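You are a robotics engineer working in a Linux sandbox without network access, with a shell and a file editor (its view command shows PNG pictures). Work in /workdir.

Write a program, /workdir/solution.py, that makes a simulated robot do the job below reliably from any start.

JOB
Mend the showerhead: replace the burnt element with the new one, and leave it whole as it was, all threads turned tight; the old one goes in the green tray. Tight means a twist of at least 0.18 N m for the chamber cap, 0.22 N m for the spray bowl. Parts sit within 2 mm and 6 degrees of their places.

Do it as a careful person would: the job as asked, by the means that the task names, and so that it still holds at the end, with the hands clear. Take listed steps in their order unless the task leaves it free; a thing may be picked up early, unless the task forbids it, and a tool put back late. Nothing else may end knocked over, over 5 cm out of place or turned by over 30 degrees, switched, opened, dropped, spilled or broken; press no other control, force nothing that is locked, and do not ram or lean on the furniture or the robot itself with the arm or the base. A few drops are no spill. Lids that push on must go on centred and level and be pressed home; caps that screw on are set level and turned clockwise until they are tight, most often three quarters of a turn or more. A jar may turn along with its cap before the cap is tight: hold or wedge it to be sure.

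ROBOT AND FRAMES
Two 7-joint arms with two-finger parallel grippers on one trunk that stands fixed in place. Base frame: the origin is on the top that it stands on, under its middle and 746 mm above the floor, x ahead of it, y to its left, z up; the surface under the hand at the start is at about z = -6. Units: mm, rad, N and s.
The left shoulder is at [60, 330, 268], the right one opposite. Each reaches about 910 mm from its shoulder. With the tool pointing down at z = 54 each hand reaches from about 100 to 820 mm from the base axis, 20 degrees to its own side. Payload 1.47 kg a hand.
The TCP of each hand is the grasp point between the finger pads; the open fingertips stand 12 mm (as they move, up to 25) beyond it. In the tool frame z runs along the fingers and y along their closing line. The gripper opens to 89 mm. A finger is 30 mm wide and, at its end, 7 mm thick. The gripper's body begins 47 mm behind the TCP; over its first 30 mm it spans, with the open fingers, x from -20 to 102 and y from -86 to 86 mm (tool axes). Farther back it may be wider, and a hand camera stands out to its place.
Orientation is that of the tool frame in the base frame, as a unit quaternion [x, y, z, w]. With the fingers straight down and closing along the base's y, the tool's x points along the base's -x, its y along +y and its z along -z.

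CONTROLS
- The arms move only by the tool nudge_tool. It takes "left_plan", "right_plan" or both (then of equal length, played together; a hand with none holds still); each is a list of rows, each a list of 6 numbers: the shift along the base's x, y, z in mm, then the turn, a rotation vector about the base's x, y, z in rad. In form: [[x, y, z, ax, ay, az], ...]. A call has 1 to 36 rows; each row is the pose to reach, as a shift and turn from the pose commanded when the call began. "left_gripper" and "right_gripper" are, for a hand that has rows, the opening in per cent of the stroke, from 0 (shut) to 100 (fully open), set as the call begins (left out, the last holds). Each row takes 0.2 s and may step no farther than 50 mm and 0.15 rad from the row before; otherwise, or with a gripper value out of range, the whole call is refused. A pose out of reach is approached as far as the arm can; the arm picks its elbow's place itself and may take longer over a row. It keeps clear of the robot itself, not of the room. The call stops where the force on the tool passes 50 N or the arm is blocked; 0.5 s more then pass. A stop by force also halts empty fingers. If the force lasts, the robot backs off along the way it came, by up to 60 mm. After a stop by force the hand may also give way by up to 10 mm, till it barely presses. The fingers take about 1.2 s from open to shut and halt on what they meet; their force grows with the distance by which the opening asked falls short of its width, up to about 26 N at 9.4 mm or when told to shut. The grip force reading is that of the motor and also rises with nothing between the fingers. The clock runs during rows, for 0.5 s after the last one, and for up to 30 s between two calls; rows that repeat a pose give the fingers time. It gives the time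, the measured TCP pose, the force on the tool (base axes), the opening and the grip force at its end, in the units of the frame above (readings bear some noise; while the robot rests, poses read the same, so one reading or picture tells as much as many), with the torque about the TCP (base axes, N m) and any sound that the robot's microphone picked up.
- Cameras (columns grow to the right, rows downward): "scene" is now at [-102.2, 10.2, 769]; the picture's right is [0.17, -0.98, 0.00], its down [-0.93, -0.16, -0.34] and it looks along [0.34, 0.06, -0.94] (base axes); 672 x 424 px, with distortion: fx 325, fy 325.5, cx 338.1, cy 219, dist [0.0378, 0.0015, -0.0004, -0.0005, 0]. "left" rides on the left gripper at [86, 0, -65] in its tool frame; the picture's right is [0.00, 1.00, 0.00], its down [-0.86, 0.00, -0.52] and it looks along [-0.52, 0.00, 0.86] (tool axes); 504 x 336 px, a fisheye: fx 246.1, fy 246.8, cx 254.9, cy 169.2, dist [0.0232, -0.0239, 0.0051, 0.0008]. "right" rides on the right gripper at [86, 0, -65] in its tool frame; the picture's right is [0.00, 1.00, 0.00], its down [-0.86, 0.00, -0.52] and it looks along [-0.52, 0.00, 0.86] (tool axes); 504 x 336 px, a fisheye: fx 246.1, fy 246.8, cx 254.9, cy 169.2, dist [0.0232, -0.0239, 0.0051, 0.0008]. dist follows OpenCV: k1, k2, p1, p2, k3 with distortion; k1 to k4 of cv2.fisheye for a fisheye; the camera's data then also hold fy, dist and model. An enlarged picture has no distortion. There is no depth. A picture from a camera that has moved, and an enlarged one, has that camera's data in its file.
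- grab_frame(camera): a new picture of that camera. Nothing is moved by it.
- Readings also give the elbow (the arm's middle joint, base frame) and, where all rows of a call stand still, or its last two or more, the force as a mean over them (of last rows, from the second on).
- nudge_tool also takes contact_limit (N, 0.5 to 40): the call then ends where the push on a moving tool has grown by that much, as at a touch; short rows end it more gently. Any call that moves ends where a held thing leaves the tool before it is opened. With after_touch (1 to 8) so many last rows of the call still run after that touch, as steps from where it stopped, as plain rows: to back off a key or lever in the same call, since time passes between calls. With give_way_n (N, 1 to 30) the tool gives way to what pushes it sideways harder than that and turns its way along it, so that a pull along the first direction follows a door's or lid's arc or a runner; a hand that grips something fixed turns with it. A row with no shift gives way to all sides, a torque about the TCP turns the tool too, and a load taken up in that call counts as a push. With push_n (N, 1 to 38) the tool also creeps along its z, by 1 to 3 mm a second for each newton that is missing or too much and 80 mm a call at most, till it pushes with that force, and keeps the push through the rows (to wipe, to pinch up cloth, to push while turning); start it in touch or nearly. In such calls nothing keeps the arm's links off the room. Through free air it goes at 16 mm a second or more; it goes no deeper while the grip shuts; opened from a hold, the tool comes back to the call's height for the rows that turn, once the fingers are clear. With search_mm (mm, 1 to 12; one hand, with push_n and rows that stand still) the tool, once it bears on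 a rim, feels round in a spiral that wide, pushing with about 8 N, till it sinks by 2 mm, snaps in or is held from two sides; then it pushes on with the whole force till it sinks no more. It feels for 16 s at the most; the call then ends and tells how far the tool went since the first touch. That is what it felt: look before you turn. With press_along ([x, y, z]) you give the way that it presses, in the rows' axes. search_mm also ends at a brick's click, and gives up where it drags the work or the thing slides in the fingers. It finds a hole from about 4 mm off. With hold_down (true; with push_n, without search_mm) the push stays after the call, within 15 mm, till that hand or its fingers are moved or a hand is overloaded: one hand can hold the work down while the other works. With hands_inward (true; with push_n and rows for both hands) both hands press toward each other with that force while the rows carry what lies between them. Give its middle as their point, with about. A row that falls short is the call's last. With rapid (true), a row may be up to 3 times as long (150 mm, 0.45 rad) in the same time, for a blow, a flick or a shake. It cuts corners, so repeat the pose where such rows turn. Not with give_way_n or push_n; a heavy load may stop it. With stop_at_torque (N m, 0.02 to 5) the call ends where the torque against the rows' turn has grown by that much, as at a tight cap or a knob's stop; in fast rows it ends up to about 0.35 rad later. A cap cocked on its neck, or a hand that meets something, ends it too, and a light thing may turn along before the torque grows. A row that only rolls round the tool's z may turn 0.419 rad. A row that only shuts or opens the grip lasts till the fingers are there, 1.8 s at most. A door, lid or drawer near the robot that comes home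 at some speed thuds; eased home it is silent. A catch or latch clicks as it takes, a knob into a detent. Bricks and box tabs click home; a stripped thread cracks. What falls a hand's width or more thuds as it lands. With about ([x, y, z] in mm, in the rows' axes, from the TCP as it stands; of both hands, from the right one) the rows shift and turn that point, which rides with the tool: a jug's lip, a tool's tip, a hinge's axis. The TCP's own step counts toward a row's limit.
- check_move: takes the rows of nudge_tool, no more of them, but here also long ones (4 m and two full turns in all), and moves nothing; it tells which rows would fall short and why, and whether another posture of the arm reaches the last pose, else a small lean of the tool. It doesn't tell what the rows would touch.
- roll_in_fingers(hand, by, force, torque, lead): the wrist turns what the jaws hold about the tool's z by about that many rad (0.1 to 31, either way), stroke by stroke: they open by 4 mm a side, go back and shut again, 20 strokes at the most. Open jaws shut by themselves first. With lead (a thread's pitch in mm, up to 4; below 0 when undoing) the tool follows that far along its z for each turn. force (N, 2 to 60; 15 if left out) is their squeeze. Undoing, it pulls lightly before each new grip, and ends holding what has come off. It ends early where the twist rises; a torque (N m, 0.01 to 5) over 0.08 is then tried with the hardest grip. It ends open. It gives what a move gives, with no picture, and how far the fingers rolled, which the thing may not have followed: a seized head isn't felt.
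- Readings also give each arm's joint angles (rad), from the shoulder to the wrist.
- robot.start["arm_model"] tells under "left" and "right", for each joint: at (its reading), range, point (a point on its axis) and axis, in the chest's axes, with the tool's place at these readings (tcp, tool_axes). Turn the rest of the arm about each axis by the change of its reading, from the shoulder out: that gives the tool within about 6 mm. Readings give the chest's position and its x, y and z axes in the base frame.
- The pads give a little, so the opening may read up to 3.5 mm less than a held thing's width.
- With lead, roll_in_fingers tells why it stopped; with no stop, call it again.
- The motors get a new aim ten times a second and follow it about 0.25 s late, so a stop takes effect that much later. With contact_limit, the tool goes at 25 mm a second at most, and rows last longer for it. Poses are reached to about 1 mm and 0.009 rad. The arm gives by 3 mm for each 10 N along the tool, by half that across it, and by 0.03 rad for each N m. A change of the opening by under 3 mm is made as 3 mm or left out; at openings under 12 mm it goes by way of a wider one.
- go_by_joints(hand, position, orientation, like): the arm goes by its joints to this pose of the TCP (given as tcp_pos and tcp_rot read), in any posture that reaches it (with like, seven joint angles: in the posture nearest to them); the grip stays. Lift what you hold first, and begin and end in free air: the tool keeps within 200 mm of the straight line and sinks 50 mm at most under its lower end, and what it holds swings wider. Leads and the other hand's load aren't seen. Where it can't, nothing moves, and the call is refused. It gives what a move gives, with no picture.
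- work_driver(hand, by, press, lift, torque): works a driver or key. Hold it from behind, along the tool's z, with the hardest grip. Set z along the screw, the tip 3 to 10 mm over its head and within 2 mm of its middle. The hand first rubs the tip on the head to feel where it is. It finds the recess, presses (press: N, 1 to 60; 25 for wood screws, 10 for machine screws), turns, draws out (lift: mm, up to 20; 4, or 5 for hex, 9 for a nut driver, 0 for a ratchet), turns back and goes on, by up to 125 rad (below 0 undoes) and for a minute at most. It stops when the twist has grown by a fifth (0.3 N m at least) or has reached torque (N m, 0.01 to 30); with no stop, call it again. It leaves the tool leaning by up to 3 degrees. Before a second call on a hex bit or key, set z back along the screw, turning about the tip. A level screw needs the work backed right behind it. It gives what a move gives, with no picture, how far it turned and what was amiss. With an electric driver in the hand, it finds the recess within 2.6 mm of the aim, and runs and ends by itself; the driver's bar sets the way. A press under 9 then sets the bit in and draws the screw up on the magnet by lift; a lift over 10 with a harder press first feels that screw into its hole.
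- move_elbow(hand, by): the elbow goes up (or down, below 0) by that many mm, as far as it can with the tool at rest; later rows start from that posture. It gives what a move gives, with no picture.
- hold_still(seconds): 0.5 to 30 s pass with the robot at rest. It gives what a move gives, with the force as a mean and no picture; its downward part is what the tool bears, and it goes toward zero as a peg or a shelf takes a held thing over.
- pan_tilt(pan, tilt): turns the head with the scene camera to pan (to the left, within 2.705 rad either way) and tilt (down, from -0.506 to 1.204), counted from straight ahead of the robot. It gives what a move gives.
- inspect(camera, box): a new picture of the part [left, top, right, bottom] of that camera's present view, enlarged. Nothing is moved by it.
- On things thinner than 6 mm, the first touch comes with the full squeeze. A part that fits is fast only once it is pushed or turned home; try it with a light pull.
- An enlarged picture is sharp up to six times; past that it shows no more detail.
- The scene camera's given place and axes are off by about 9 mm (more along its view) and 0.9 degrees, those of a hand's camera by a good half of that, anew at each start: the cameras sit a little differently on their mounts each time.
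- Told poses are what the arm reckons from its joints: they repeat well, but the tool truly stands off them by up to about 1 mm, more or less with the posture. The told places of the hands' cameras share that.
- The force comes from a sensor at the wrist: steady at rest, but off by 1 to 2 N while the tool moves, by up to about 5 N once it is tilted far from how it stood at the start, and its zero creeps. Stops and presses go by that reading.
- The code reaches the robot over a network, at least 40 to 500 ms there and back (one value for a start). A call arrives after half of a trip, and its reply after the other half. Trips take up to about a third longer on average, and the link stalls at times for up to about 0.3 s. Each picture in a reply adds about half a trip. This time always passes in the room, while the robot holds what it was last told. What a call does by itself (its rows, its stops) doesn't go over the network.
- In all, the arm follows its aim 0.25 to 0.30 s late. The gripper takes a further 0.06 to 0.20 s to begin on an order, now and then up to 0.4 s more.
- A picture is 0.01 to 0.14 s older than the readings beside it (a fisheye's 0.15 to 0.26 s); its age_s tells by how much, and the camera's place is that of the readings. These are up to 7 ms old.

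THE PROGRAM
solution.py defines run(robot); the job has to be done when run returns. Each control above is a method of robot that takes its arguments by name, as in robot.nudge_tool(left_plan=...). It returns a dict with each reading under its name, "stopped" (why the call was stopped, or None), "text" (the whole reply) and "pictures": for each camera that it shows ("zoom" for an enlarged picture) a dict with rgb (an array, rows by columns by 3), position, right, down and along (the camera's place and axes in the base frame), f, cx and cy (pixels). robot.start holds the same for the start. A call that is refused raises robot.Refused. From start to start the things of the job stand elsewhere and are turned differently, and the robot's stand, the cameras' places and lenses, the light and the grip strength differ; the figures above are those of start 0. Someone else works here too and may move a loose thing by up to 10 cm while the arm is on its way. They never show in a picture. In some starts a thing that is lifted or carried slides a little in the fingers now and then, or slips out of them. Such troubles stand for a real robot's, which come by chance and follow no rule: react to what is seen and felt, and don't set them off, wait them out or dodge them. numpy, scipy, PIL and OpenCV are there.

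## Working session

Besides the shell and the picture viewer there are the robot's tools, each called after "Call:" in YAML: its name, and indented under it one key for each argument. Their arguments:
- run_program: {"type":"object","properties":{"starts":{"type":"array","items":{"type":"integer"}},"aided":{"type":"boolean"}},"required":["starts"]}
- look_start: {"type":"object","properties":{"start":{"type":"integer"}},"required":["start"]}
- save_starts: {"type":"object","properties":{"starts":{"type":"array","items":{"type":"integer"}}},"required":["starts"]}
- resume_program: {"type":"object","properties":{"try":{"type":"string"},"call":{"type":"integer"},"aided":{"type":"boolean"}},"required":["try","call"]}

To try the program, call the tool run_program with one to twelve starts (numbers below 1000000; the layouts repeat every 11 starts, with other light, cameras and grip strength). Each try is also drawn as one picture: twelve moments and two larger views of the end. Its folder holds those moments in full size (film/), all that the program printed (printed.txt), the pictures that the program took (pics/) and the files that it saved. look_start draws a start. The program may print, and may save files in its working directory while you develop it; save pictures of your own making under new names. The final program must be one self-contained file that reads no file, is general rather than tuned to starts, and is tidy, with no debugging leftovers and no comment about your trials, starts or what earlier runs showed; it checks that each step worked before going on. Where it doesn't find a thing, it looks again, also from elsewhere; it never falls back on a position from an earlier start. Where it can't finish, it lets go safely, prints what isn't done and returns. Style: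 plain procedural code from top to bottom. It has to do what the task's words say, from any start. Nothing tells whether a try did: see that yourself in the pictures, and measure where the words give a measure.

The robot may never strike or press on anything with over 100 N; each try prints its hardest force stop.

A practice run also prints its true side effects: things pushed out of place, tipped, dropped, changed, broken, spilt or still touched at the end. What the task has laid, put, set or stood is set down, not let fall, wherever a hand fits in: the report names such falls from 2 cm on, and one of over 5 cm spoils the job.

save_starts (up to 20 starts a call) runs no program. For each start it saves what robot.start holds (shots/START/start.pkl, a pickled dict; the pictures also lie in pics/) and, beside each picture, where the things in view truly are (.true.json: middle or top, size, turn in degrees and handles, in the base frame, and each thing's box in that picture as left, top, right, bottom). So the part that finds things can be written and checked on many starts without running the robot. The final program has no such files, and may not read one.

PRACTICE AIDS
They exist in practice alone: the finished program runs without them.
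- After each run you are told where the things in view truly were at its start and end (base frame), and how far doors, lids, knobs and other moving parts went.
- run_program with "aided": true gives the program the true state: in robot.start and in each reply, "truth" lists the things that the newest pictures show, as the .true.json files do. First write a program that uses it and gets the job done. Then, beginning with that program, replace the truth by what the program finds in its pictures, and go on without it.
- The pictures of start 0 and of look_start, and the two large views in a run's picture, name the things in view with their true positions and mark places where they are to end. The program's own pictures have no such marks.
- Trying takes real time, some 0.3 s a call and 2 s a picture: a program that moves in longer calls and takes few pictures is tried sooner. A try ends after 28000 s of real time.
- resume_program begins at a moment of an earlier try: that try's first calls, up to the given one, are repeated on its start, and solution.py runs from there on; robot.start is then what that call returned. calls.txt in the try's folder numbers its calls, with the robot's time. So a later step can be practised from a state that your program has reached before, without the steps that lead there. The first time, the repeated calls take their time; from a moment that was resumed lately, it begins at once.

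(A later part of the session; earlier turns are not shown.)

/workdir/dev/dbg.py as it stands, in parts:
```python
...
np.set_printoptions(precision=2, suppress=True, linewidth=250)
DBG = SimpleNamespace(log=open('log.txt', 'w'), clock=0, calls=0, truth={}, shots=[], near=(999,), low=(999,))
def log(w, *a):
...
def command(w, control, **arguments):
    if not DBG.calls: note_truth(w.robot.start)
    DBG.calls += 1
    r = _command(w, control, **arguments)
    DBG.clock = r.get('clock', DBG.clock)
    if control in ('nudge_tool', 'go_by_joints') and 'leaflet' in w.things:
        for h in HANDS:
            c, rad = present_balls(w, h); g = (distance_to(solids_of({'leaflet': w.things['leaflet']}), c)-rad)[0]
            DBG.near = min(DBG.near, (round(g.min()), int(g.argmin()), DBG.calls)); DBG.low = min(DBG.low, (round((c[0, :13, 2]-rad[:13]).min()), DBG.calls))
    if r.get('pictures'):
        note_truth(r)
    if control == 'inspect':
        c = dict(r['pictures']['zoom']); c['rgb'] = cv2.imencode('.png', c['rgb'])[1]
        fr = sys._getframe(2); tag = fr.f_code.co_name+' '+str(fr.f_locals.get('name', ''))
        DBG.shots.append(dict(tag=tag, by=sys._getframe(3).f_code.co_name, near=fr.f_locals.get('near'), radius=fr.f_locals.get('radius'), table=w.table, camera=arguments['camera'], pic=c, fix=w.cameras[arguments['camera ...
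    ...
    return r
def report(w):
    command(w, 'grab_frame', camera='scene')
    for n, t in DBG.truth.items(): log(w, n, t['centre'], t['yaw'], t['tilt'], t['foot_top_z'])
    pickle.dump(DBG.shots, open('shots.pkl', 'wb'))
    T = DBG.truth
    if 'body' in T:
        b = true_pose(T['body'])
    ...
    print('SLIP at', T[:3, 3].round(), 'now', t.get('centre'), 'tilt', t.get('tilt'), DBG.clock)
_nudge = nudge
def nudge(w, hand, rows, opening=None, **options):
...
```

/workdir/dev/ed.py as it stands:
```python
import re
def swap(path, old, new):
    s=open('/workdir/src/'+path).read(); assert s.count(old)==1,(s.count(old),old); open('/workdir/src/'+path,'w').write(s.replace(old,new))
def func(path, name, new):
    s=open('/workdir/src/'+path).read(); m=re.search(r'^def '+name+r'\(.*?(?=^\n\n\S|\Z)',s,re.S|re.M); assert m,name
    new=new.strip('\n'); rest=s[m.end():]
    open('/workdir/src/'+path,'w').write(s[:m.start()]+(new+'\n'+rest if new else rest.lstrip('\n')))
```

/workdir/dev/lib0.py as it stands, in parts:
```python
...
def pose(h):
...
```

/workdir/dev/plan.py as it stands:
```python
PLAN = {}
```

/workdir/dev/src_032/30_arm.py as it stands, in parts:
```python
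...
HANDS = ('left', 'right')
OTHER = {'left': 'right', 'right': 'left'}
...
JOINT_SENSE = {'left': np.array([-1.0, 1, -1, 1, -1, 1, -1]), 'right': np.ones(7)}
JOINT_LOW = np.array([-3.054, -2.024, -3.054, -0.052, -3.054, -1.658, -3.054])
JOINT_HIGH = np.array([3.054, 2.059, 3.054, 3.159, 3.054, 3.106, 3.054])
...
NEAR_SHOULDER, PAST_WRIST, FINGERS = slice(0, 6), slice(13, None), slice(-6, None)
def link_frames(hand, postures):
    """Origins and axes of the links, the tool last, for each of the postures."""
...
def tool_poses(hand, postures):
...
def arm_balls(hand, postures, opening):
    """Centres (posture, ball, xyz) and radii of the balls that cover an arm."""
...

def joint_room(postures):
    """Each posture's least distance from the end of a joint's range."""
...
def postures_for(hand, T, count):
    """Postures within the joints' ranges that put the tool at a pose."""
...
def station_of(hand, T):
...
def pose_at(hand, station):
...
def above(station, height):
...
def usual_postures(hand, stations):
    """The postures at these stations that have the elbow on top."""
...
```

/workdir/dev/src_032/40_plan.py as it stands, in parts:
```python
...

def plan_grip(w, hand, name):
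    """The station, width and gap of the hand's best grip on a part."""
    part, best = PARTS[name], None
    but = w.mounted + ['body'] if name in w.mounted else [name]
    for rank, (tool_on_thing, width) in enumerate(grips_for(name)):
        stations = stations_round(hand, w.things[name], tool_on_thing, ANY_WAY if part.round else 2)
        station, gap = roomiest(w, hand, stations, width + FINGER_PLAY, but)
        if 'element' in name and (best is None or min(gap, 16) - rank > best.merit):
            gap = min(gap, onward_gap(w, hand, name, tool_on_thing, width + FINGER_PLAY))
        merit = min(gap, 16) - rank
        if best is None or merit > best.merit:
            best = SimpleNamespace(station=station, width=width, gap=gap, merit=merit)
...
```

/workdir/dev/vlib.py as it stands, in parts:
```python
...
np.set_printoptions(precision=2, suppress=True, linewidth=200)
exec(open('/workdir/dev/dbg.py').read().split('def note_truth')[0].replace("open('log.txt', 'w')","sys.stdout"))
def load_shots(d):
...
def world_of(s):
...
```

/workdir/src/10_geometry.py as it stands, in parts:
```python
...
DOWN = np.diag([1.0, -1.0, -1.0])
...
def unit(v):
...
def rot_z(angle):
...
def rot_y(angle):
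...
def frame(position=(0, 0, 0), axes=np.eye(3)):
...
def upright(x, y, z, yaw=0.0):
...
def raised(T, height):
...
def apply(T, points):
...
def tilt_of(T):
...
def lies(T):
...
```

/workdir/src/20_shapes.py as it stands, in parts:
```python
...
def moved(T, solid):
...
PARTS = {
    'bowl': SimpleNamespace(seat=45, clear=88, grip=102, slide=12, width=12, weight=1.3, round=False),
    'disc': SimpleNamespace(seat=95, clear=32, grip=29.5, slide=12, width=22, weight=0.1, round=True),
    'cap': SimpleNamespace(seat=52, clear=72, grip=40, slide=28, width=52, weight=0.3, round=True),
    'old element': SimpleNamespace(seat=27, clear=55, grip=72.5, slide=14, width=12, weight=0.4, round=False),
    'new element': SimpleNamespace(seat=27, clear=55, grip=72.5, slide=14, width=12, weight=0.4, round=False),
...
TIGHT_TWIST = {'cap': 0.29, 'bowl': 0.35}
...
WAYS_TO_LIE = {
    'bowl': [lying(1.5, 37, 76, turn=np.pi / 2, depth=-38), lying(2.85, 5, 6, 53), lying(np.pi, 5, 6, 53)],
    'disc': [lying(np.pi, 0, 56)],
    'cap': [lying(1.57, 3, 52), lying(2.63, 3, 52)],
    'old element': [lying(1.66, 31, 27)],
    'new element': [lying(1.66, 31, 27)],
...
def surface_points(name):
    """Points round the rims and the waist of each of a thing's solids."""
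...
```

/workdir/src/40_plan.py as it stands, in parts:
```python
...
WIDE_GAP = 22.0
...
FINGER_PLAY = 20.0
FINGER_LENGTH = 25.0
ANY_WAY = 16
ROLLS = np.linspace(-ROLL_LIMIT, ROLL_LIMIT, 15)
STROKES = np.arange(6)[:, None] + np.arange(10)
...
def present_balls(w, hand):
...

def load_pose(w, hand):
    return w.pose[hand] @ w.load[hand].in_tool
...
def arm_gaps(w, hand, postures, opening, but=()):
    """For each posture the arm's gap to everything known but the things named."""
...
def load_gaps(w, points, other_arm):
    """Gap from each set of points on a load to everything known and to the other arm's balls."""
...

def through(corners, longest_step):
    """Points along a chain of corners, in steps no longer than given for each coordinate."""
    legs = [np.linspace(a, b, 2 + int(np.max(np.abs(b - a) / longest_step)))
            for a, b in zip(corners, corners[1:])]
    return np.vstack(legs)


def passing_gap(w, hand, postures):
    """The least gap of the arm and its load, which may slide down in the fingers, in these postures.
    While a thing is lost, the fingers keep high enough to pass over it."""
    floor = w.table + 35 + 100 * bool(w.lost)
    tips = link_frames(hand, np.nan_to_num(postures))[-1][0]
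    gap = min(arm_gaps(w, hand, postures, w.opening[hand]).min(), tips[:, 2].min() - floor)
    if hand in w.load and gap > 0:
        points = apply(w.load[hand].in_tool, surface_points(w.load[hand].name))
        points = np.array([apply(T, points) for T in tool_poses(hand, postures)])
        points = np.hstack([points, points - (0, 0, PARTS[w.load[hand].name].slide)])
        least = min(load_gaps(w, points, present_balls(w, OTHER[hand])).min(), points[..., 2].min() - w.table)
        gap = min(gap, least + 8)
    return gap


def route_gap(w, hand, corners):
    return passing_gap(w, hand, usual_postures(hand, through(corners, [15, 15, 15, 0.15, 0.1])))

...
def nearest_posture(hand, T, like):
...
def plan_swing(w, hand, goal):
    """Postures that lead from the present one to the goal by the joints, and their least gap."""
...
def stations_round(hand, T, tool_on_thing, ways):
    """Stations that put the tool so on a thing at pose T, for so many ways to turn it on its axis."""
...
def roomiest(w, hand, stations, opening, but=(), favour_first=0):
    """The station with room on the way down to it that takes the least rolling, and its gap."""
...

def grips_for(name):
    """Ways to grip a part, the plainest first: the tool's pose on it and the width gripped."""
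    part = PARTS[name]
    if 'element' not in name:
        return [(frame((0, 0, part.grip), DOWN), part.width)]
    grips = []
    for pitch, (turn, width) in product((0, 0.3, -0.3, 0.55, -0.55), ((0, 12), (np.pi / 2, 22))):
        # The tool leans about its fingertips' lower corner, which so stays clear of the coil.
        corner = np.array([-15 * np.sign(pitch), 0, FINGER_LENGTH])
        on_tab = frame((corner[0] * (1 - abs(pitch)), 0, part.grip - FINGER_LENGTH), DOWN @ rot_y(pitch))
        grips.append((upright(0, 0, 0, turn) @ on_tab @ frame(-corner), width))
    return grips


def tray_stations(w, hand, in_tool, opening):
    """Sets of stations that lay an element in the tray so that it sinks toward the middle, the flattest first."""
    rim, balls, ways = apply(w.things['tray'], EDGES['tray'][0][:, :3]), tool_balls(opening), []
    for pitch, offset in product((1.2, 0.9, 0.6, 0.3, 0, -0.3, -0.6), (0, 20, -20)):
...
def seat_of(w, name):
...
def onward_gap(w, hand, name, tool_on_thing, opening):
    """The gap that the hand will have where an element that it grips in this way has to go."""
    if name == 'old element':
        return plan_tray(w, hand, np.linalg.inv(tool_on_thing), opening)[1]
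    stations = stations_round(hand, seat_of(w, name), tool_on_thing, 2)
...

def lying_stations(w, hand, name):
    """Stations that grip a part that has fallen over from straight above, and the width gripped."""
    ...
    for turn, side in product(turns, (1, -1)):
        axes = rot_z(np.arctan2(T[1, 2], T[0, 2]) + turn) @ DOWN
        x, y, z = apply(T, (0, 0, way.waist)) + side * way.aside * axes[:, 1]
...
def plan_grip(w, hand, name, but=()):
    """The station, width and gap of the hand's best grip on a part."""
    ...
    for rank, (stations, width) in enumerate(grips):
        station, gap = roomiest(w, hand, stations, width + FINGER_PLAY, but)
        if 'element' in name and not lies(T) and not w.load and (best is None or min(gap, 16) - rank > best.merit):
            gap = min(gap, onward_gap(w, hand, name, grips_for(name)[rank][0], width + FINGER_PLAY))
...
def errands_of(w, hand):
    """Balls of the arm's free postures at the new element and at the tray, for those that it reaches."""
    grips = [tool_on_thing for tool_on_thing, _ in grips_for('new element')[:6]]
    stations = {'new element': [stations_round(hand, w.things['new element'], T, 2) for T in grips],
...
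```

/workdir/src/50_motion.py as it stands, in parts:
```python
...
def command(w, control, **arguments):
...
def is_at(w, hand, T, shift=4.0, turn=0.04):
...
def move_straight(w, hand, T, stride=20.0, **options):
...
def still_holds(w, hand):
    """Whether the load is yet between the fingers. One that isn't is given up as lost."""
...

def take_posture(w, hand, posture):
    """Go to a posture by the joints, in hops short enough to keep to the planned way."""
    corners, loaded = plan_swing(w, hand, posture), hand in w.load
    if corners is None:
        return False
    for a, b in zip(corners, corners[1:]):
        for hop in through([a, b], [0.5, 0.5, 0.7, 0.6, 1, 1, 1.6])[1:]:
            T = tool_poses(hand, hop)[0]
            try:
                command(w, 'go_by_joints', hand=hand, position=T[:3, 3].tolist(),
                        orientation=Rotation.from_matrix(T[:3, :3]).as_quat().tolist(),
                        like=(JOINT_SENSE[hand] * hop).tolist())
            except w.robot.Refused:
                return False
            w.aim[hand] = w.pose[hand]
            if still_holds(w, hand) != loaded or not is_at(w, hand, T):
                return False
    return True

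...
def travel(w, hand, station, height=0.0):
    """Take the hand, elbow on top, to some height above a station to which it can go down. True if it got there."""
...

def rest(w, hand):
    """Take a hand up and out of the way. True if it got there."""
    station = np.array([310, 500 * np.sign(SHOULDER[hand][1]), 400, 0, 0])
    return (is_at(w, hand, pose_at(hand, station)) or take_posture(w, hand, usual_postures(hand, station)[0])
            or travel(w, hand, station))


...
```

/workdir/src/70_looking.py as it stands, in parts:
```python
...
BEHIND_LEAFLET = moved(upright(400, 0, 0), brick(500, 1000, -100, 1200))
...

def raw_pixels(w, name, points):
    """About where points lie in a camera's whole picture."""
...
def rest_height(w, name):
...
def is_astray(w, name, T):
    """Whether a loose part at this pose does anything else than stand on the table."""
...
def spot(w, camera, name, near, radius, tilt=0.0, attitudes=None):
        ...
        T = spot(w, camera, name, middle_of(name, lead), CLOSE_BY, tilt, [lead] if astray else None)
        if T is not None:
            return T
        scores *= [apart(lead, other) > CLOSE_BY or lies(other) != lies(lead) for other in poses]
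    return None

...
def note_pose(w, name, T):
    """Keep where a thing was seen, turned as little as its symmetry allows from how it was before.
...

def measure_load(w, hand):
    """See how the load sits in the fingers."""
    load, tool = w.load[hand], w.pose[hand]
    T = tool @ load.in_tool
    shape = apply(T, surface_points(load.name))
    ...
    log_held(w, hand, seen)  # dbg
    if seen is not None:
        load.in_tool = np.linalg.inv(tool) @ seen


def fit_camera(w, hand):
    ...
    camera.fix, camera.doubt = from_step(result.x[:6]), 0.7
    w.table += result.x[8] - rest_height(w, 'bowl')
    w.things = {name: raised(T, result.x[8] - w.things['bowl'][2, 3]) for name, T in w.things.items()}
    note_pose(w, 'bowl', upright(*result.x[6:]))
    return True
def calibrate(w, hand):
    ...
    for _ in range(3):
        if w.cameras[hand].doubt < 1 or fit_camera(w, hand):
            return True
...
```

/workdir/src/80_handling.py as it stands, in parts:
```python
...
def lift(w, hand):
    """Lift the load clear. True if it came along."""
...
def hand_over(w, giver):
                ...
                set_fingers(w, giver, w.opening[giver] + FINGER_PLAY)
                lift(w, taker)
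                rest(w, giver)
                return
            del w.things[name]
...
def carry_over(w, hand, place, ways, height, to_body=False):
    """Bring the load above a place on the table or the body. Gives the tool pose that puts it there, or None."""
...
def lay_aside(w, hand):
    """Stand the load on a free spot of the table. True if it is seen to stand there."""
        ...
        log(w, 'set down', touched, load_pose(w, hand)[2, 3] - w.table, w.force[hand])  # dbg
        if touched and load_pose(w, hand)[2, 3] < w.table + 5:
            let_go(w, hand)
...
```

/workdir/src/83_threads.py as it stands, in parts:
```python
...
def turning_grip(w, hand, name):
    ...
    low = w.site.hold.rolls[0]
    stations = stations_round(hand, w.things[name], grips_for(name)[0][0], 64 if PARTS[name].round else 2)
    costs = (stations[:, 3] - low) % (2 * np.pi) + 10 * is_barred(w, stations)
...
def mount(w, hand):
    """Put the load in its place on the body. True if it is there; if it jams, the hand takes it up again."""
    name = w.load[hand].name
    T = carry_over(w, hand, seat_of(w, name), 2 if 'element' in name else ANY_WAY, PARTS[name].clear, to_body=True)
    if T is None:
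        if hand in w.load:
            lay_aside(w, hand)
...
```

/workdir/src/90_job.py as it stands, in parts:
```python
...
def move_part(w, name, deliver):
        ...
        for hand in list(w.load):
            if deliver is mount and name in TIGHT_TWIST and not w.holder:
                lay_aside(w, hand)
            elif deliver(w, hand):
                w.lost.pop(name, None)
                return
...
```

```bash
cd /workdir && cat > /tmp/e.py <<'E'
exec(open('/workdir/dev/ed.py').read())
swap('70_looking.py',"""    w.table += result.x[8] - rest_height(w, 'bowl')
    w.things = {name: raised(T, result.x[8] - w.things['bowl'][2, 3]) for name, T in w.things.items()}
""","""    rise = result.x[8] - rest_height(w, 'bowl')
    w.table, w.things = w.table + rise, {name: raised(T, rise) for name, T in w.things.items()}
""")
s=open('/workdir/dev/dbg.py').read()
s=s.replace("""    DBG.clock = r.get('clock', DBG.clock)
""","""    DBG.clock = r.get('clock', DBG.clock)
    if control in ('nudge_tool', 'go_by_joints', 'move_elbow'):
        DBG.states[DBG.calls] = dict(control=control, arguments=arguments, w=pickle.dumps({k: v for k, v in vars(w).items() if k != 'robot'}))
        if 'leant' in r['text']: print('LEANT', DBG.calls, control, [l for l in r['text'].split('\\n') if 'leant' in l][0][:70])
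""").replace("shots=[],","shots=[], states={},").replace("""    pickle.dump(DBG.shots, open('shots.pkl', 'wb'))
""","""    pickle.dump(DBG.shots, open('shots.pkl', 'wb')); pickle.dump(DBG.states, open('states.pkl', 'wb'))
""")
a=s.index("_nudge = nudge"); s=s[:a]
open('/workdir/dev/dbg.py','w').write(s)
E
python3 /tmp/e.py; cat dev/p1.py; cat > dev/p2.py <<'E'
exec(open('/workdir/dev/vlib.py').read())
S=load_shots('/workdir/runs/034_start40')
s=[s for s in S if s['call']==367][0]
w=world_of(s); w.lost={}; w.barred=[]; w.holder=None; w.seat_yaw={}; w.unknown=[moved(w.things['leaflet'],BEHIND_LEAFLET)]
name='new element'; hand='left'
g=plan_grip(w,hand,name); print(g)
T=pose_at(hand,g.station); o=w.things.pop(name)
w.load[hand]=SimpleNamespace(name=name,origin=o,in_tool=np.linalg.inv(T)@o,width=27); w.opening[hand]=27
load=w.load[hand]; print(load.in_tool)
options=[]
for x, y, z, yaw in product((170, 240), (-110, 0, 110), (170, 260, 350, 440), np.radians(range(0, 360, 30))):
    postures = postures_for(hand, upright(x, y, z, yaw) @ np.linalg.inv(load.in_tool), 24)
    postures = postures[joint_room(postures) > 0.2]
    if len(postures):
        gaps = arm_gaps(w, hand, postures, load.width + FINGER_PLAY)
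        merit = np.minimum(gaps, 45) - 3 * np.abs(postures - w.posture[hand]).sum(1) - 0.05 * z
        if gaps[merit.argmax()] > WIDE_GAP:
            options.append((merit.max(), postures[merit.argmax()]))
print(len(options), w.posture[hand])
for m, posture in sorted(options, key=lambda option: -option[0])[:14]:
    then = SimpleNamespace(**vars(w))
    then.posture = {**w.posture, hand: posture}
    then.things = {**w.things, load.name: tool_poses(hand, posture)[0] @ load.in_tool}
    way = plan_grip(then, OTHER[hand], load.name)
    print(round(m),posture,then.things[name][:3,3],way.station,round(way.gap,1), plan_swing(w,hand,posture) is not None)
E
python3 dev/p2.py
```

```text
exec(open('/workdir/dev/vlib.py').read())
def W(d,call):
    S=load_shots(d); s=[s for s in S if s['call']<=call][-1]; w=world_of(s); w.unknown=[]; w.barred=[]; w.opening=dict(w.opening); return w
def why(w,hand,st):
    q=usual_postures(hand,np.array(st,float)); c,r=arm_balls(hand,np.nan_to_num(q),w.opening[hand])
    out={n:round(float((distance_to(solids_of({n:T}),c)-r).min())) for n,T in w.things.items()}
    out['trunk']=round(float((distance_to(TRUNK,c)-r).min())); out['self']=float(room_gaps(w,hand,q,w.opening[hand],[])[0].round()); out['other']=round(float(ball_gaps(c,r,*present_balls(w,OTHER[hand])).min()))
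    print(np.array(st),q[0],{k:v for k,v in out.items() if v<30},round(route_gap(w,hand,[np.array(st,float)]*2),1))
if __name__=='__main__':
    w=W('runs/028_start20',377); w.opening['right']=32
    for z in (105,125,150,185,235): why(w,'right',[118.5,-529.8,z,-1.85,.9])
    for z in (123,150,185,235): why(w,'right',[229.5,-469.6,z,0.05,0])
    w=W('runs/028_start28',31)
    for z in (250,295,350): why(w,'right',[216.8,119.3,z,1.88,0])
    why(w,'right',[171.63,62.26,294.2,-0.12,0.35])
    w=W('runs/028_start29',280)
    for z in (88,110,146,200,250): why(w,'right',[107.1,-17.9,z,1.28,.3])
    for z in (146,200,250): why(w,'right',[217.47,125.09,z,0.47,.3])
namespace(station=array([154.24, -74.71,  19.09,   1.61,   0.  ]), width=27, gap=np.float64(7.712047294392473), merit=np.float64(7.712047294392473))
[[ -0.02   0.17   0.99 -30.54]
 [ -0.99  -0.11   0.    -0.  ]
 [  0.11  -0.98   0.17  10.65]
 [  0.     0.     0.     1.  ]]
123 [-1.09  0.08 -0.25  2.43  0.03  0.64 -1.64]
20 [-1.4   0.81  0.24  1.65  0.36  2.37 -2.74] [240. 110. 170.] [247.03 110.   246.65  -1.17  -0.55] 16.0 True
16 [-1.28  0.62  0.09  1.65  0.46  2.56 -2.74] [240. 110. 260.] [247.03 110.   336.65  -1.17  -0.55] 2.5 True
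14 [-1.58  0.71  0.68  1.69 -0.04  2.63 -2.74] [170. 110. 260.] [176.09 113.51 336.65  -0.79  -0.55] -20.1 True
14 [ 0.73  1.2  -1.33  2.72 -2.25  0.78 -2.48] [ 240. -110.  170.] [ 236.44 -110.    245.82   -0.89    0.3 ] 14.5 True
13 [-1.05 -0.69 -0.53  2.77  2.28  0.79 -2.74] [ 170. -110.  350.] [ 166.92 -111.78  425.82   -0.59    0.3 ] 14.5 True
12 [-1.05  0.51 -0.22  1.57  0.57  2.79 -2.74] [240. 110. 350.] [247.03 110.   426.65  -1.17  -0.55] -30.1 True
12 [-0.6  -0.07 -0.53  2.88  0.32 -1.46 -0.13] [ 170. -110.  350.] [ 166.44 -110.    425.82   -1.12    0.3 ] 14.5 True
12 [-1.28 -0.57 -0.07  2.77  2.6   0.88 -2.74] [ 240. -110.  350.] [ 236.92 -111.78  425.82   -0.37    0.3 ] 14.5 True
11 [-1.91 -0.36  0.53  2.89  2.7   1.31 -2.74] [ 240. -110.  260.] [ 236.92 -111.78  335.82   -0.37    0.3 ] 14.5 True
11 [-2.48 -1.29  1.87  2.84 -2.37  0.88 -2.22] [ 170. -110.  170.] [ 166.44 -110.    245.82   -1.12    0.3 ] 14.5 True
10 [-1.13 -0.78 -0.33  2.62  2.21  0.59 -2.48] [ 170. -110.  440.] [ 166.92 -111.78  515.82   -0.59    0.3 ] 14.5 True
10 [-1.19  0.64  0.35  1.39  0.21  2.87 -2.74] [240. 110. 350.] [233.91 106.49 426.65   2.47  -0.55] -43.2 True
10 [-0.69  0.92 -0.72  1.7   0.24  2.51  2.74] [170. 110. 170.] [166.44 110.   245.82   1.81  -0.3 ] -12.6 True
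10 [-1.96 -0.7   0.13  2.91  1.85  1.63 -2.22] [240.  -0. 350.] [238.22  -3.08 425.82  -0.02   0.3 ] 14.5 True
```

```bash
cd /workdir && cat > /tmp/e.py <<'E'
exec(open('/workdir/dev/ed.py').read())
swap('40_plan.py',"""def load_pose(w, hand):""","""def supposing(w, **changes):
    \"\"\"The world as it would be with these changes.\"\"\"
    return SimpleNamespace(**{**vars(w), **changes})


def load_pose(w, hand):""")
swap('40_plan.py',"""ROLLS = np""","""REST = {'left': np.array([310.0, 500, 400, 0, 0]), 'right': np.array([310.0, -500, 400, 0, 0])}
ROLLS = np""")
swap('40_plan.py',"""    if name == 'old element':
        return plan_tray""","""    other = OTHER[hand]
    if other in w.load:
        w = supposing(w, load={}, posture={**w.posture, other: usual_postures(other, REST[other])[0]},
                      things={thing: T for thing, T in w.things.items() if thing != name})
    if name == 'old element':
        return plan_tray""")
swap('40_plan.py',"and not lies(T) and not w.load and (best","and not lies(T) and (best")
swap('40_plan.py',"roomiest(w, hand, stations, width + FINGER_PLAY, but)\n","roomiest(w, hand, stations, width + FINGER_PLAY, but, 6 * lies(T))\n")
swap('40_plan.py',"np.arctan2(T[1, 2], T[0, 2]) + turn","np.arctan2(-T[1, 2], -T[0, 2]) + turn")
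swap('40_plan.py',"""        then = SimpleNamespace(**vars(w))
        then.posture = {**w.posture, hand: posture}
        then.things = {**w.things, load.name: tool_poses(hand, posture)[0] @ load.in_tool}
        way = plan_grip(then, OTHER[hand], load.name)
        if way.gap > 3 and not round(way.station[4], 2) and joint_room(usual_postures(OTHER[hand], above(way.station, 130))) > 0:
""","""        things = {**w.things, load.name: tool_poses(hand, posture)[0] @ load.in_tool}
        way = plan_grip(supposing(w, posture={**w.posture, hand: posture}, things=things), OTHER[hand], load.name)
        if way.gap > 3 and joint_room(usual_postures(OTHER[hand], above(way.station, 130))) > 0:
""")
func('50_motion.py','rest','''
def rest(w, hand):
    """Take a hand up and out of the way. True if it got there."""
    return (is_at(w, hand, pose_at(hand, REST[hand])) or take_posture(w, hand, usual_postures(hand, REST[hand])[0])
            or travel(w, hand, REST[hand]))
''')
swap('80_handling.py',"""                lift(w, taker)
                rest(w, giver)
""","""                move_straight(w, giver, w.pose[giver] @ frame((0, 0, -50)), 10)
                lift(w, taker)
                rest(w, giver)
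""")
swap('70_looking.py',"""    if T is not None:
        note_pose(w, name, T)
    return T is not None
""","""    if T is not None and is_calibrated(w, hand):
        note_pose(w, name, T)
    return T is not None
""")
swap('70_looking.py',"""def raw_pixels(""","""def is_calibrated(w, hand):
    return w.cameras[hand].doubt < 1


def raw_pixels(""")
swap('70_looking.py',"if w.cameras[hand].doubt < 1 or fit_camera","if is_calibrated(w, hand) or fit_camera")
swap('70_looking.py',"""    if seen is not None:
        load.in_tool = np.linalg.inv(tool) @ seen
""","""    load.askew = seen is None
    if not load.askew:
        load.in_tool = np.linalg.inv(tool) @ seen
""")
swap('70_looking.py','''"""See how the load sits in the fingers."""''','''"""See how the load sits in the fingers. One that isn't about where it should be counts as askew."""''')
swap('80_handling.py',"""        measure_load(w, hand)
        if to_body and load.name""","""        measure_load(w, hand)
        if to_body and load.askew:
            return None
        if to_body and load.name""")
swap('80_handling.py',"load_pose(w, hand)[2, 3] < w.table + 5:","load_pose(w, hand)[2, 3] < w.table + (45 if w.load[hand].askew else 5):")
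E
python3 /tmp/e.py && python3 dev/build.py dev/dbg.py dev/plan.py dev/drop.py
```

```text
2197 lines
```

Call:
run_program:
  starts: [40,45]
  aided: true

```text
start 40: the program ran to its end; ended at 1404 s after 674 calls; force stops 0; side effects: none; picture: runs/035_start40/film.png
truly, at the start (base frame, mm): showerhead body middle [165.0, 142.0, 24.0], turned -52.0 degrees; new element middle [104.0, -15.0, 24.0], turned 155.0 degrees; spray bowl middle [189.0, 111.0, 82.0], turned -52.0 degrees; green tray top [74.0, -152.0, -3.0], turned -104.0 degrees; showerhead leaflet middle [388.0, 128.0, 125.0], turned -88.0 degrees; small wooden block middle [213.0, -25.0, 0.0], turned -88.0 degrees
truly, at the end (base frame, mm): showerhead body middle [165.0, 143.0, 24.0], turned -53.0 degrees; new element middle [188.0, 113.0, 51.0], turned 127.0 degrees; spray bowl middle [188.0, 112.0, 82.0], turned -52.0 degrees; burnt element middle [70.0, -147.0, 11.0], turned -84.0 degrees; green tray top [72.0, -144.0, -3.0], turned -106.0 degrees
SLID bowl [ 3.91 -0.49  1.19] 3 305.7
SLID cap [ 2.28 -0.03  4.1 ] 0 453.5
The showerhead is mended.
END new [ 0  1 58]t0 bowl[ 0  0 89]t0 old t 95 (13, 22, 239) (153, 270) cpu 39

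start 45: the program ran to its end; ended at 344 s after 184 calls; force stops 0; side effects: none; picture: runs/035_start45/film.png
truly, at the start (base frame, mm): showerhead body middle [159.0, 169.0, 30.0], turned -87.0 degrees; new element middle [149.0, -9.0, 30.0], turned -130.0 degrees; spray bowl middle [162.0, 130.0, 88.0], turned -87.0 degrees; green tray top [42.0, -146.0, 3.0], turned -136.0 degrees; showerhead leaflet middle [465.0, 109.0, 131.0], turned -105.0 degrees; small wooden block middle [224.0, -88.0, 6.0], turned -97.0 degrees
truly, at the end (base frame, mm): showerhead body middle [204.0, 169.0, 30.0], turned -102.0 degrees; new element middle [149.0, -9.0, 30.0], turned -130.0 degrees; baffle disc middle [197.0, 131.0, 102.0], turned -102.0 degrees; chamber cap middle [197.0, 131.0, 78.0], turned -102.0 degrees; spray bowl middle [456.0, -154.0, 45.0], turned 99.0 degrees; green tray top [42.0, -146.0, 3.0], turned -136.0 degrees
LEANT 154 go_by_joints the right upper arm leant on something, up to 21 N
LEANT 155 go_by_joints the right upper arm leant on something, up to 17 N
SLID bowl [34.65  0.02 -9.26] 42 304.1
MOVED bowl [110.  31.] 327.0
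Stopped: neither hand has room to take the bowl.
Not done: take off the spray bowl, take off the baffle disc, take off the chamber cap, lay the burnt element in the tray, plug in the new element, screw the chamber cap tight, put back the baffle disc, screw the spray bowl tight.
END new [ -47 -140   31]t0 bowl[ 260 -285   46]t2 old t None (23, 21, 159) (175, 51) cpu 32
```

```bash
cd /workdir && cat > dev/s0.py <<'E'
exec(open('/workdir/dev/vlib.py').read())
def states(d):
    S=pickle.load(open('/workdir/runs/'+d+'/states.pkl','rb'))
    for s in S.values(): s['w']=SimpleNamespace(**pickle.loads(s['w']))
    return S
def show(S,a,b,hand):
    for c in range(a,b+1):
        if c in S:
            s=S[c]; w=s['w']; like=s['arguments'].get('like')
            print(c,s['control'][:5],w.posture[hand],w.pose[hand][:3,3].round(),'tilt',round(180-np.degrees(tilt_of(w.pose[hand]))),'gap',arm_gaps(w,hand,w.posture[hand][None],w.opening[hand]).round(), '' if like is None else np.abs(JOINT_SENSE[hand]*like-w.posture[hand]).max().round(2))
E
cat > /tmp/t.py <<'E'
exec(open('/workdir/dev/s0.py').read())
S=states('035_start45'); show(S,140,162,'right')
E
python3 /tmp/t.py; grep -vE "settle|best fit" runs/035_start45/log.txt | awk '$1>=146' | cut -c1-170 | head -24
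```

```text
140 nudge [-0.82 -0.27  2.05  2.11  0.3   0.92 -0.98] [197. 132. 151.] tilt 0 gap [19.] 
141 nudge [-0.82 -0.27  2.05  2.11  0.3   0.92 -0.98] [197. 132. 151.] tilt 0 gap [19.] 
142 nudge [-0.82 -0.27  2.05  2.11  0.3   0.92 -0.98] [197. 132. 151.] tilt 0 gap [29.] 
143 nudge [-0.56 -0.83  1.59  2.06  0.9   1.23  1.75] [197. 131. 151.] tilt 0 gap [1.] 
144 nudge [-0.56 -0.83  1.6   2.06  0.9   1.23  1.75] [197. 131. 151.] tilt 0 gap [1.] 
145 nudge [-0.56 -0.83  1.6   2.06  0.9   1.23  1.75] [197. 131. 151.] tilt 0 gap [1.] 
146 nudge [-0.8  -0.28  2.03  2.1   0.31  0.94 -1.  ] [197. 132. 153.] tilt 0 gap [21.] 
147 nudge [-0.79 -0.27  2.02  2.1   0.3   0.95 -0.99] [197. 131. 157.] tilt 0 gap [25.] 
148 nudge [-0.79 -0.27  2.02  2.1   0.3   0.95 -0.99] [197. 131. 157.] tilt 0 gap [25.] 
149 nudge [-0.68 -0.08  1.93  1.96  0.09  1.16 -0.83] [197. 131. 245.] tilt 0 gap [50.] 
151 nudge [-1.67  0.76  2.27  2.54 -0.6   1.22  0.6 ] [ 347. -184.  198.] tilt 0 gap [25.] 
152 nudge [-1.66  0.74  2.21  2.6  -0.64  1.13  0.61] [ 346. -183.  170.] tilt 0 gap [24.] 
153 go_by [-1.59  0.33  2.37  2.4  -0.42  1.67  0.69] [ 279. -232.  196.] tilt 40 gap [67.] 0.11
154 go_by [-1.61 -0.15  2.59  2.21 -0.16  2.16  0.69] [ 186. -212.  249.] tilt 79 gap [50.] 0.14
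155 go_by [-1.22 -0.24  2.09  2.29 -0.12  1.92  0.55] [ 203. -225.  196.] tilt 71 gap [52.] 0.09
156 go_by [-0.87 -0.28  1.65  2.38 -0.09  1.68  0.45] [ 234. -231.  164.] tilt 57 gap [83.] 0.02
157 go_by [-0.38 -0.3   1.06  2.46 -0.08  1.44  0.35] [ 276. -225.  154.] tilt 40 gap [63.] 0.03
158 go_by [ 0.04 -0.37  0.53  2.55 -0.04  1.19  0.2 ] [ 316. -208.  160.] tilt 20 gap [40.] 0.02
159 go_by [ 0.46 -0.43  0.01  2.64  0.    0.94  0.07] [ 347. -183.  169.] tilt 0 gap [23.] 0.01
162 nudge [ 0.46 -0.32  0.01  2.72  0.01  0.74  0.07] [ 347. -183.  116.] tilt 0 gap [28.] 
146  274.3 undo 3.14 None [ 0.  -0.2 -0.7] 0.01 [197.  131.9 152.8]
147  276.8 pull True 0.6 4.0
152  289.9 travel right 24 [ 346.93 -183.4   169.24   -0.08    0.  ] True
154  296.1      > go_by_joints the right upper arm leant on something, up to 21 N
155  297.6      > go_by_joints the right upper arm leant on something, up to 17 N
159  304.1 swing right True [ 346.93 -183.4   169.24   -0.08    0.  ]
161  304.1 HELD bowl true [34.65  0.02 -9.26] 42
162  309.1      > nudge_tool stopped in row 17 (right hand): touch
162  309.1 set down True 16.76 [-0.6 -0.8  1.2]
168  316.3 travel right 3 [ 347.   -183.4   176.     -0.08    0.  ] True
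170  316.3 spot right bowl [ 347.09 -183.26] 120 [0.91 0.64 0.6  0.59]
173  327.0 travel right 9 [ 400.74 -177.99  246.34   -0.03    0.35] True
174  327.0 spot right bowl [ 456.39 -154.92] 30 [0.92 0.92 0.92 0.79]
175  327.0 SEEN bowl [110.4   31.46 -14.48] err [1.56 2.3  1.52] 0.1 tilt 2
184  343.8 body [204.0, 169.0, 30.0] -102.0 0 [-1.0, 61.0]
184  343.8 new element [149.0, -9.0, 30.0] -130.0 0 [-1.0, 61.0]
184  343.8 bowl [456.0, -154.0, 45.0] 99.0 2 [-2.0, 92.0]
184  343.8 leaflet [465.0, 109.0, 131.0] -105.0 0 [-1.0, 264.0]
184  343.8 block [224.0, -88.0, 6.0] -97.0 0 [-1.0, 13.0]
184  343.8 tray [42.0, -146.0, 3.0] -136.0 0 [-1.0, 27.0]
184  343.8 disc [197.0, 131.0, 102.0] -102.0 0 [94.0, 111.0]
184  343.8 cap [197.0, 131.0, 78.0] -102.0 0 [51.0, 106.0]
```

```bash
cd /workdir && cat > /tmp/e.py <<'E'
exec(open('/workdir/dev/ed.py').read())
swap('30_arm.py',"""def joint_room(postures):""","""def pointed(hand, postures, directions):
    \"\"\"The postures with the wrist bent so that the tool points in these directions.\"\"\"
    x, y, z = np.einsum('nji,nj->in', link_frames(hand, postures)[2][1], unit(directions))
    return np.c_[postures[:, :4], np.arctan2(y, x), np.arctan2(np.hypot(x, y), z), postures[:, 6]]


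def joint_room(postures):""")
swap('40_plan.py',"""ROLLS = np""","""LONGEST_HOP = [0.5, 0.5, 0.7, 0.6, 1, 1, 1.6]
ROLLS = np""")
func('40_plan.py','through','''
def through(corners, longest_step):
    """Points along a chain of corners, in steps no longer than given for each coordinate."""
    legs = [np.linspace(a, b, 2 + int(np.max(np.abs(b - a) / longest_step)))[1:]
            for a, b in zip(corners, corners[1:])]
    return np.vstack([corners[0], *legs])
''')
func('40_plan.py','passing_gap','''
def passing_gap(w, hand, postures):
    """The least gap of the arm and its load, which may slide down in the fingers, in these postures.
    While a thing is lost, the fingers keep high enough to pass over it."""
    floor = w.table + 35 + 100 * bool(w.lost)
    tips = link_frames(hand, np.nan_to_num(postures))[-1][0]
    gap = min(arm_gaps(w, hand, postures, w.opening[hand]).min(), tips[:, 2].min() - floor)
    if hand in w.load and gap > 0:
        points = apply(w.load[hand].in_tool, surface_points(w.load[hand].name))
        points = np.array([apply(T, points) for T in tool_poses(hand, postures)])
        points = np.hstack([points, points - (0, 0, PARTS[w.load[hand].name].slide)])
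        centres, radii = arm_balls(hand, postures, 0)
        own = np.linalg.norm(points[:, :, None] - centres[:, None, NEAR_SHOULDER], axis=-1) - radii[NEAR_SHOULDER]
        others = load_gaps(w, points, present_balls(w, OTHER[hand]))
        gap = min(gap, min(own.min(), others.min(), points[..., 2].min() - w.table) + 8)
    return gap
''')
func('40_plan.py','plan_swing','''
def hops_through(w, hand, corners):
    """Postures in short hops through these. A load that hangs down at both ends does so all the way."""
    hops = through(corners, LONGEST_HOP)
    first, last = (T[:3, 2] for T in tool_poses(hand, hops[[0, -1]]))
    if hand in w.load and max(first[2], last[2]) < -0.8 and hops[[0, -1], 5].min() > 0:
        return pointed(hand, hops, np.linspace(first, last, len(hops)))
    return hops


def plan_swing(w, hand, goal):
    """Postures that lead in short hops from the present one to the goal, or None."""
    start, chance = w.posture[hand], np.random.default_rng(0)
    vias = [nearest_posture(hand, raised(tool_poses(hand, end)[0], rise), end)
            for rise in (80, 160, 260) for end in (start, goal)]
    vias = [via for via in vias if via is not None] + [(start + goal) / 2]
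    vias += [np.clip(via + chance.normal(0, 0.4, 7), JOINT_LOW + 0.1, JOINT_HIGH - 0.1)
             for _ in range(25) for via in vias]
    wanted = min(WIDE_GAP, passing_gap(w, hand, np.array([start, goal]))) - 2
    best, widest = None, -np.inf
    for corners in [[start, goal]] + [[start, via, goal] for via in vias]:
        hops = hops_through(w, hand, corners)
        gap = passing_gap(w, hand, through(hops, 0.04))
        if gap > widest:
            best, widest = hops[1:], gap
        if gap >= wanted:
            break
    return best if widest >= np.clip(wanted, -3, 10 if hand in w.load else 5) else None
''')
func('50_motion.py','take_posture','''
def take_posture(w, hand, posture):
    """Go to a posture by the joints, in hops short enough to keep to the planned way. True if the arm got there."""
    hops, loaded = plan_swing(w, hand, posture), hand in w.load
    if hops is None:
        return False
    for hop, T in zip(hops, tool_poses(hand, hops)):
        try:
            command(w, 'go_by_joints', hand=hand, position=T[:3, 3].tolist(),
                    orientation=Rotation.from_matrix(T[:3, :3]).as_quat().tolist(),
                    like=(JOINT_SENSE[hand] * hop).tolist())
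        except w.robot.Refused:
            return False
        w.aim[hand] = w.pose[hand]
        if still_holds(w, hand) != loaded or not is_at(w, hand, T):
            return False
    return True
''')
func('40_plan.py','grips_for','''
def grips_for(name):
    """Ways to grip a part, the plainest first: the tool's pose on it, the width gripped, and a handicap."""
    part = PARTS[name]
    plain, crosswise = frame((0, 0, part.grip), DOWN), upright(0, 0, 0, np.pi / 2)
    if part.round:
        return [(plain, part.width, 0)]
    if name == 'bowl':
        return [(plain, part.width, 0), (crosswise @ plain, 60, 12)]
    grips = []
    for pitch, (turn, width) in product((0, 0.3, -0.3, 0.55, -0.55), ((np.eye(4), part.width), (crosswise, 22))):
        # The tool leans about its fingertips' lower corner, which so stays clear of the coil.
        corner = np.array([-15 * np.sign(pitch), 0, FINGER_LENGTH])
        on_tab = frame((corner[0] * (1 - abs(pitch)), 0, part.grip - FINGER_LENGTH), DOWN @ rot_y(pitch))
        grips.append((turn @ on_tab @ frame(-corner), width, len(grips)))
    return grips
''')
func('40_plan.py','lying_stations','''
def grip_on_lying(w, hand, name, but):
    """The best grip from straight above on a part that has fallen over; rather with the camera toward its foot."""
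    T, stations = w.things[name], []
    way = min(WAYS_TO_LIE[name], key=lambda way: abs(way.tilt - tilt_of(T)))
    turns = way.turn + np.linspace(0, 2 * np.pi, 2 if way.tilt < np.pi else ANY_WAY, endpoint=False)
    for turn, side in product(turns, (1, -1)):
        axes = rot_z(np.arctan2(-T[1, 2], -T[0, 2]) + turn) @ DOWN
        x, y, z = apply(T, (0, 0, way.waist)) + side * way.aside * axes[:, 1]
        stations.append(station_of(hand, frame((x, y, max(z - way.depth, w.table + 3) + FINGER_LENGTH), axes)))
    station, gap = roomiest(w, hand, np.array(stations), way.width + FINGER_PLAY, but, 6)
    return SimpleNamespace(station=station, width=way.width, gap=gap)


def grip_on_standing(w, hand, name, but):
    """The best grip on a part that stands; on an element, one that also suits the place where it has to go."""
    best = SimpleNamespace(merit=-np.inf)
    for tool_on_thing, width, handicap in grips_for(name):
        stations = stations_round(hand, w.things[name], tool_on_thing, ANY_WAY if PARTS[name].round else 2)
        station, gap = roomiest(w, hand, stations, width + FINGER_PLAY, but)
        if 'element' in name and min(gap, 16) - handicap > best.merit:
            gap = min(gap, onward_gap(w, hand, name, tool_on_thing, width + FINGER_PLAY))
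        if min(gap, 16) - handicap >= best.merit:
            best = SimpleNamespace(station=station, width=width, gap=gap, merit=min(gap, 16) - handicap)
    return best
''')
func('40_plan.py','plan_grip','''
def plan_grip(w, hand, name):
    """The station, width and gap of the hand's best grip on a part."""
    T, showerhead = w.things[name], w.mounted + ['body']
    grip_on = grip_on_lying if lies(T) else grip_on_standing
    best = grip_on(w, hand, name, showerhead if name in w.mounted else [name])
    if best.gap <= 3 and is_astray(w, name, T):
        # Whether the fingers fit in beside what the part has fallen on is left to their touch.
        return grip_on(w, hand, name, showerhead + [name, 'tray', 'block'])
    return best
''')
swap('40_plan.py',"for tool_on_thing, _ in grips_for('new element')[:6]]","for tool_on_thing, _, _ in grips_for('new element')[:6]]")
swap('90_job.py',"""            if deliver is mount and name in TIGHT_TWIST and not w.holder:
                lay_aside(w, hand)
            elif deliver(w, hand):
""","""            if deliver(w, hand):
""")
swap('83_threads.py',"""    name = w.load[hand].name
    T = carry_over(w, hand, seat_of(w, name), 2 if 'element' in name else ANY_WAY, PARTS[name].clear, to_body=True)
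    if T is None:
""","""    name, T = w.load[hand].name, None
    if name not in TIGHT_TWIST or (w.holder and w.opening[hand] < PARTS[name].width + 5):
        T = carry_over(w, hand, seat_of(w, name), 2 if 'element' in name else ANY_WAY, PARTS[name].clear, True)
    if T is None:
""")
E
python3 /tmp/e.py && cat > /tmp/t.py <<'E'
exec(open('/workdir/dev/s0.py').read())
S=states('035_start45'); w=S[152]['w']; goal=S[159]['w'].posture['right']
t=time.time(); H=plan_swing(w,'right',goal); print(time.time()-t)
for h,T in zip(H,tool_poses('right',H)): print(h,T[:3,3].round())
print(max(180-np.degrees(tilt_of(T)) for T in tool_poses('right',through(np.vstack([w.posture['right'],H]),0.04))))
w=S[max(S)]['w']
for h in HANDS: print(plan_grip(w,h,'bowl'))
E
python3 /tmp/t.py
```

```text
1.1955418586730957Traceback (most recent call last):
  File "/tmp/t.py", line 4, in <module>
    for h,T in zip(H,tool_poses('right',H)): print(h,T[:3,3].round())
                     ~~~~~~~~~~^^^^^^^^^^^
  File "<string>", line 47, in tool_poses
  File "<string>", line 35, in link_frames
IndexError: index 1 is out of bounds for axis 0 with size 1
```

```bash
cd /workdir && cat > /tmp/t.py <<'E'
exec(open('/workdir/dev/s0.py').read())
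S=states('035_start45'); w=S[152]['w']; goal=S[159]['w'].posture['right']; hand='right'; start=w.posture[hand]
vias = [nearest_posture(hand, raised(tool_poses(hand, end)[0], rise), end) for rise in (80, 160, 260) for end in (start, goal)]
for c in [[start,goal]]+[[start,v,goal] for v in vias[2:4]]:
    H=hops_through(w,hand,c)
    for h,T in zip(H,tool_poses('right',H)): print(h,T[:3,3].round(),round(float(passing_gap(w,hand,h[None])),0),arm_gaps(w,hand,h[None],12).round())
    print()
w=S[max(S)]['w']
for h in HANDS: print(plan_grip(w,h,'bowl'))
E
python3 /tmp/t.py
```

```text
[-1.66  0.74  2.21  2.6  -0.64  1.13  0.61] [ 346. -183.  169.] 24.0 [24.]
[-1.24  0.51  1.77  2.61 -0.73  0.79  0.51] [ 353. -136.   82.] -10.0 [-10.]
[-0.81  0.27  1.33  2.62 -0.54  0.52  0.4 ] [ 359. -127.   37.] -4.0 [-4.]
[-0.39  0.03  0.89  2.62 -0.06  0.5   0.29] [ 379. -151.   49.] -7.0 [-7.]
[ 0.04 -0.2   0.45  2.63  0.13  0.69  0.18] [ 373. -168.  104.] 1.0 [16.]
[ 0.46 -0.43  0.01  2.64  0.    0.94  0.07] [ 347. -183.  169.] 23.0 [23.]

[-1.66  0.74  2.21  2.6  -0.64  1.13  0.61] [ 346. -183.  169.] 24.0 [24.]
[-1.65  0.78  2.46  2.22 -0.46  1.57  0.57] [ 346. -184.  329.] 69.0 [81.]
[-1.23  0.53  1.97  2.3  -0.54  1.13  0.47] [390. -98. 197.] -16.0 [-16.]
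[-0.81  0.29  1.48  2.39 -0.42  0.77  0.37] [389. -71. 105.] -26.0 [-26.]
[-0.38  0.05  0.99  2.47 -0.07  0.64  0.27] [391. -98.  85.] -19.0 [-19.]
[ 0.04 -0.19  0.5   2.55  0.13  0.76  0.17] [ 377. -141.  123.] -16.0 [-16.]
[ 0.46 -0.43  0.01  2.64  0.    0.94  0.07] [ 347. -183.  169.] 23.0 [23.]

[-1.66  0.74  2.21  2.6  -0.64  1.13  0.61] [ 346. -183.  169.] 24.0 [24.]
[-1.24  0.49  1.77  2.53 -0.66  0.83  0.5 ] [ 379. -137.  101.] -11.0 [-11.]
[-0.82  0.23  1.33  2.46 -0.37  0.66  0.4 ] [ 409. -124.   78.] -21.0 [-21.]
[-0.39 -0.02  0.89  2.39  0.03  0.77  0.29] [ 426. -129.  123.] -23.0 [-23.]
[ 0.03 -0.28  0.45  2.32  0.14  1.08  0.18] [ 401. -135.  223.] 6.0 [21.]
[ 0.46 -0.53  0.02  2.25  0.01  1.43  0.07] [ 347. -183.  329.] 67.0 [81.]
[ 0.46 -0.43  0.01  2.64  0.    0.94  0.07] [ 347. -183.  169.] 23.0 [23.]

namespace(station=array([ 457.56, -151.7 ,   99.24,   -2.1 ,    0.  ]), width=12, gap=np.float64(-11.73025738236476), merit=np.float64(-11.73025738236476))
namespace(station=array([ 457.56, -151.7 ,   99.24,   -1.83,    0.  ]), width=60, gap=np.float64(-1.850974219908366), merit=np.float64(-13.850974219908366))
```

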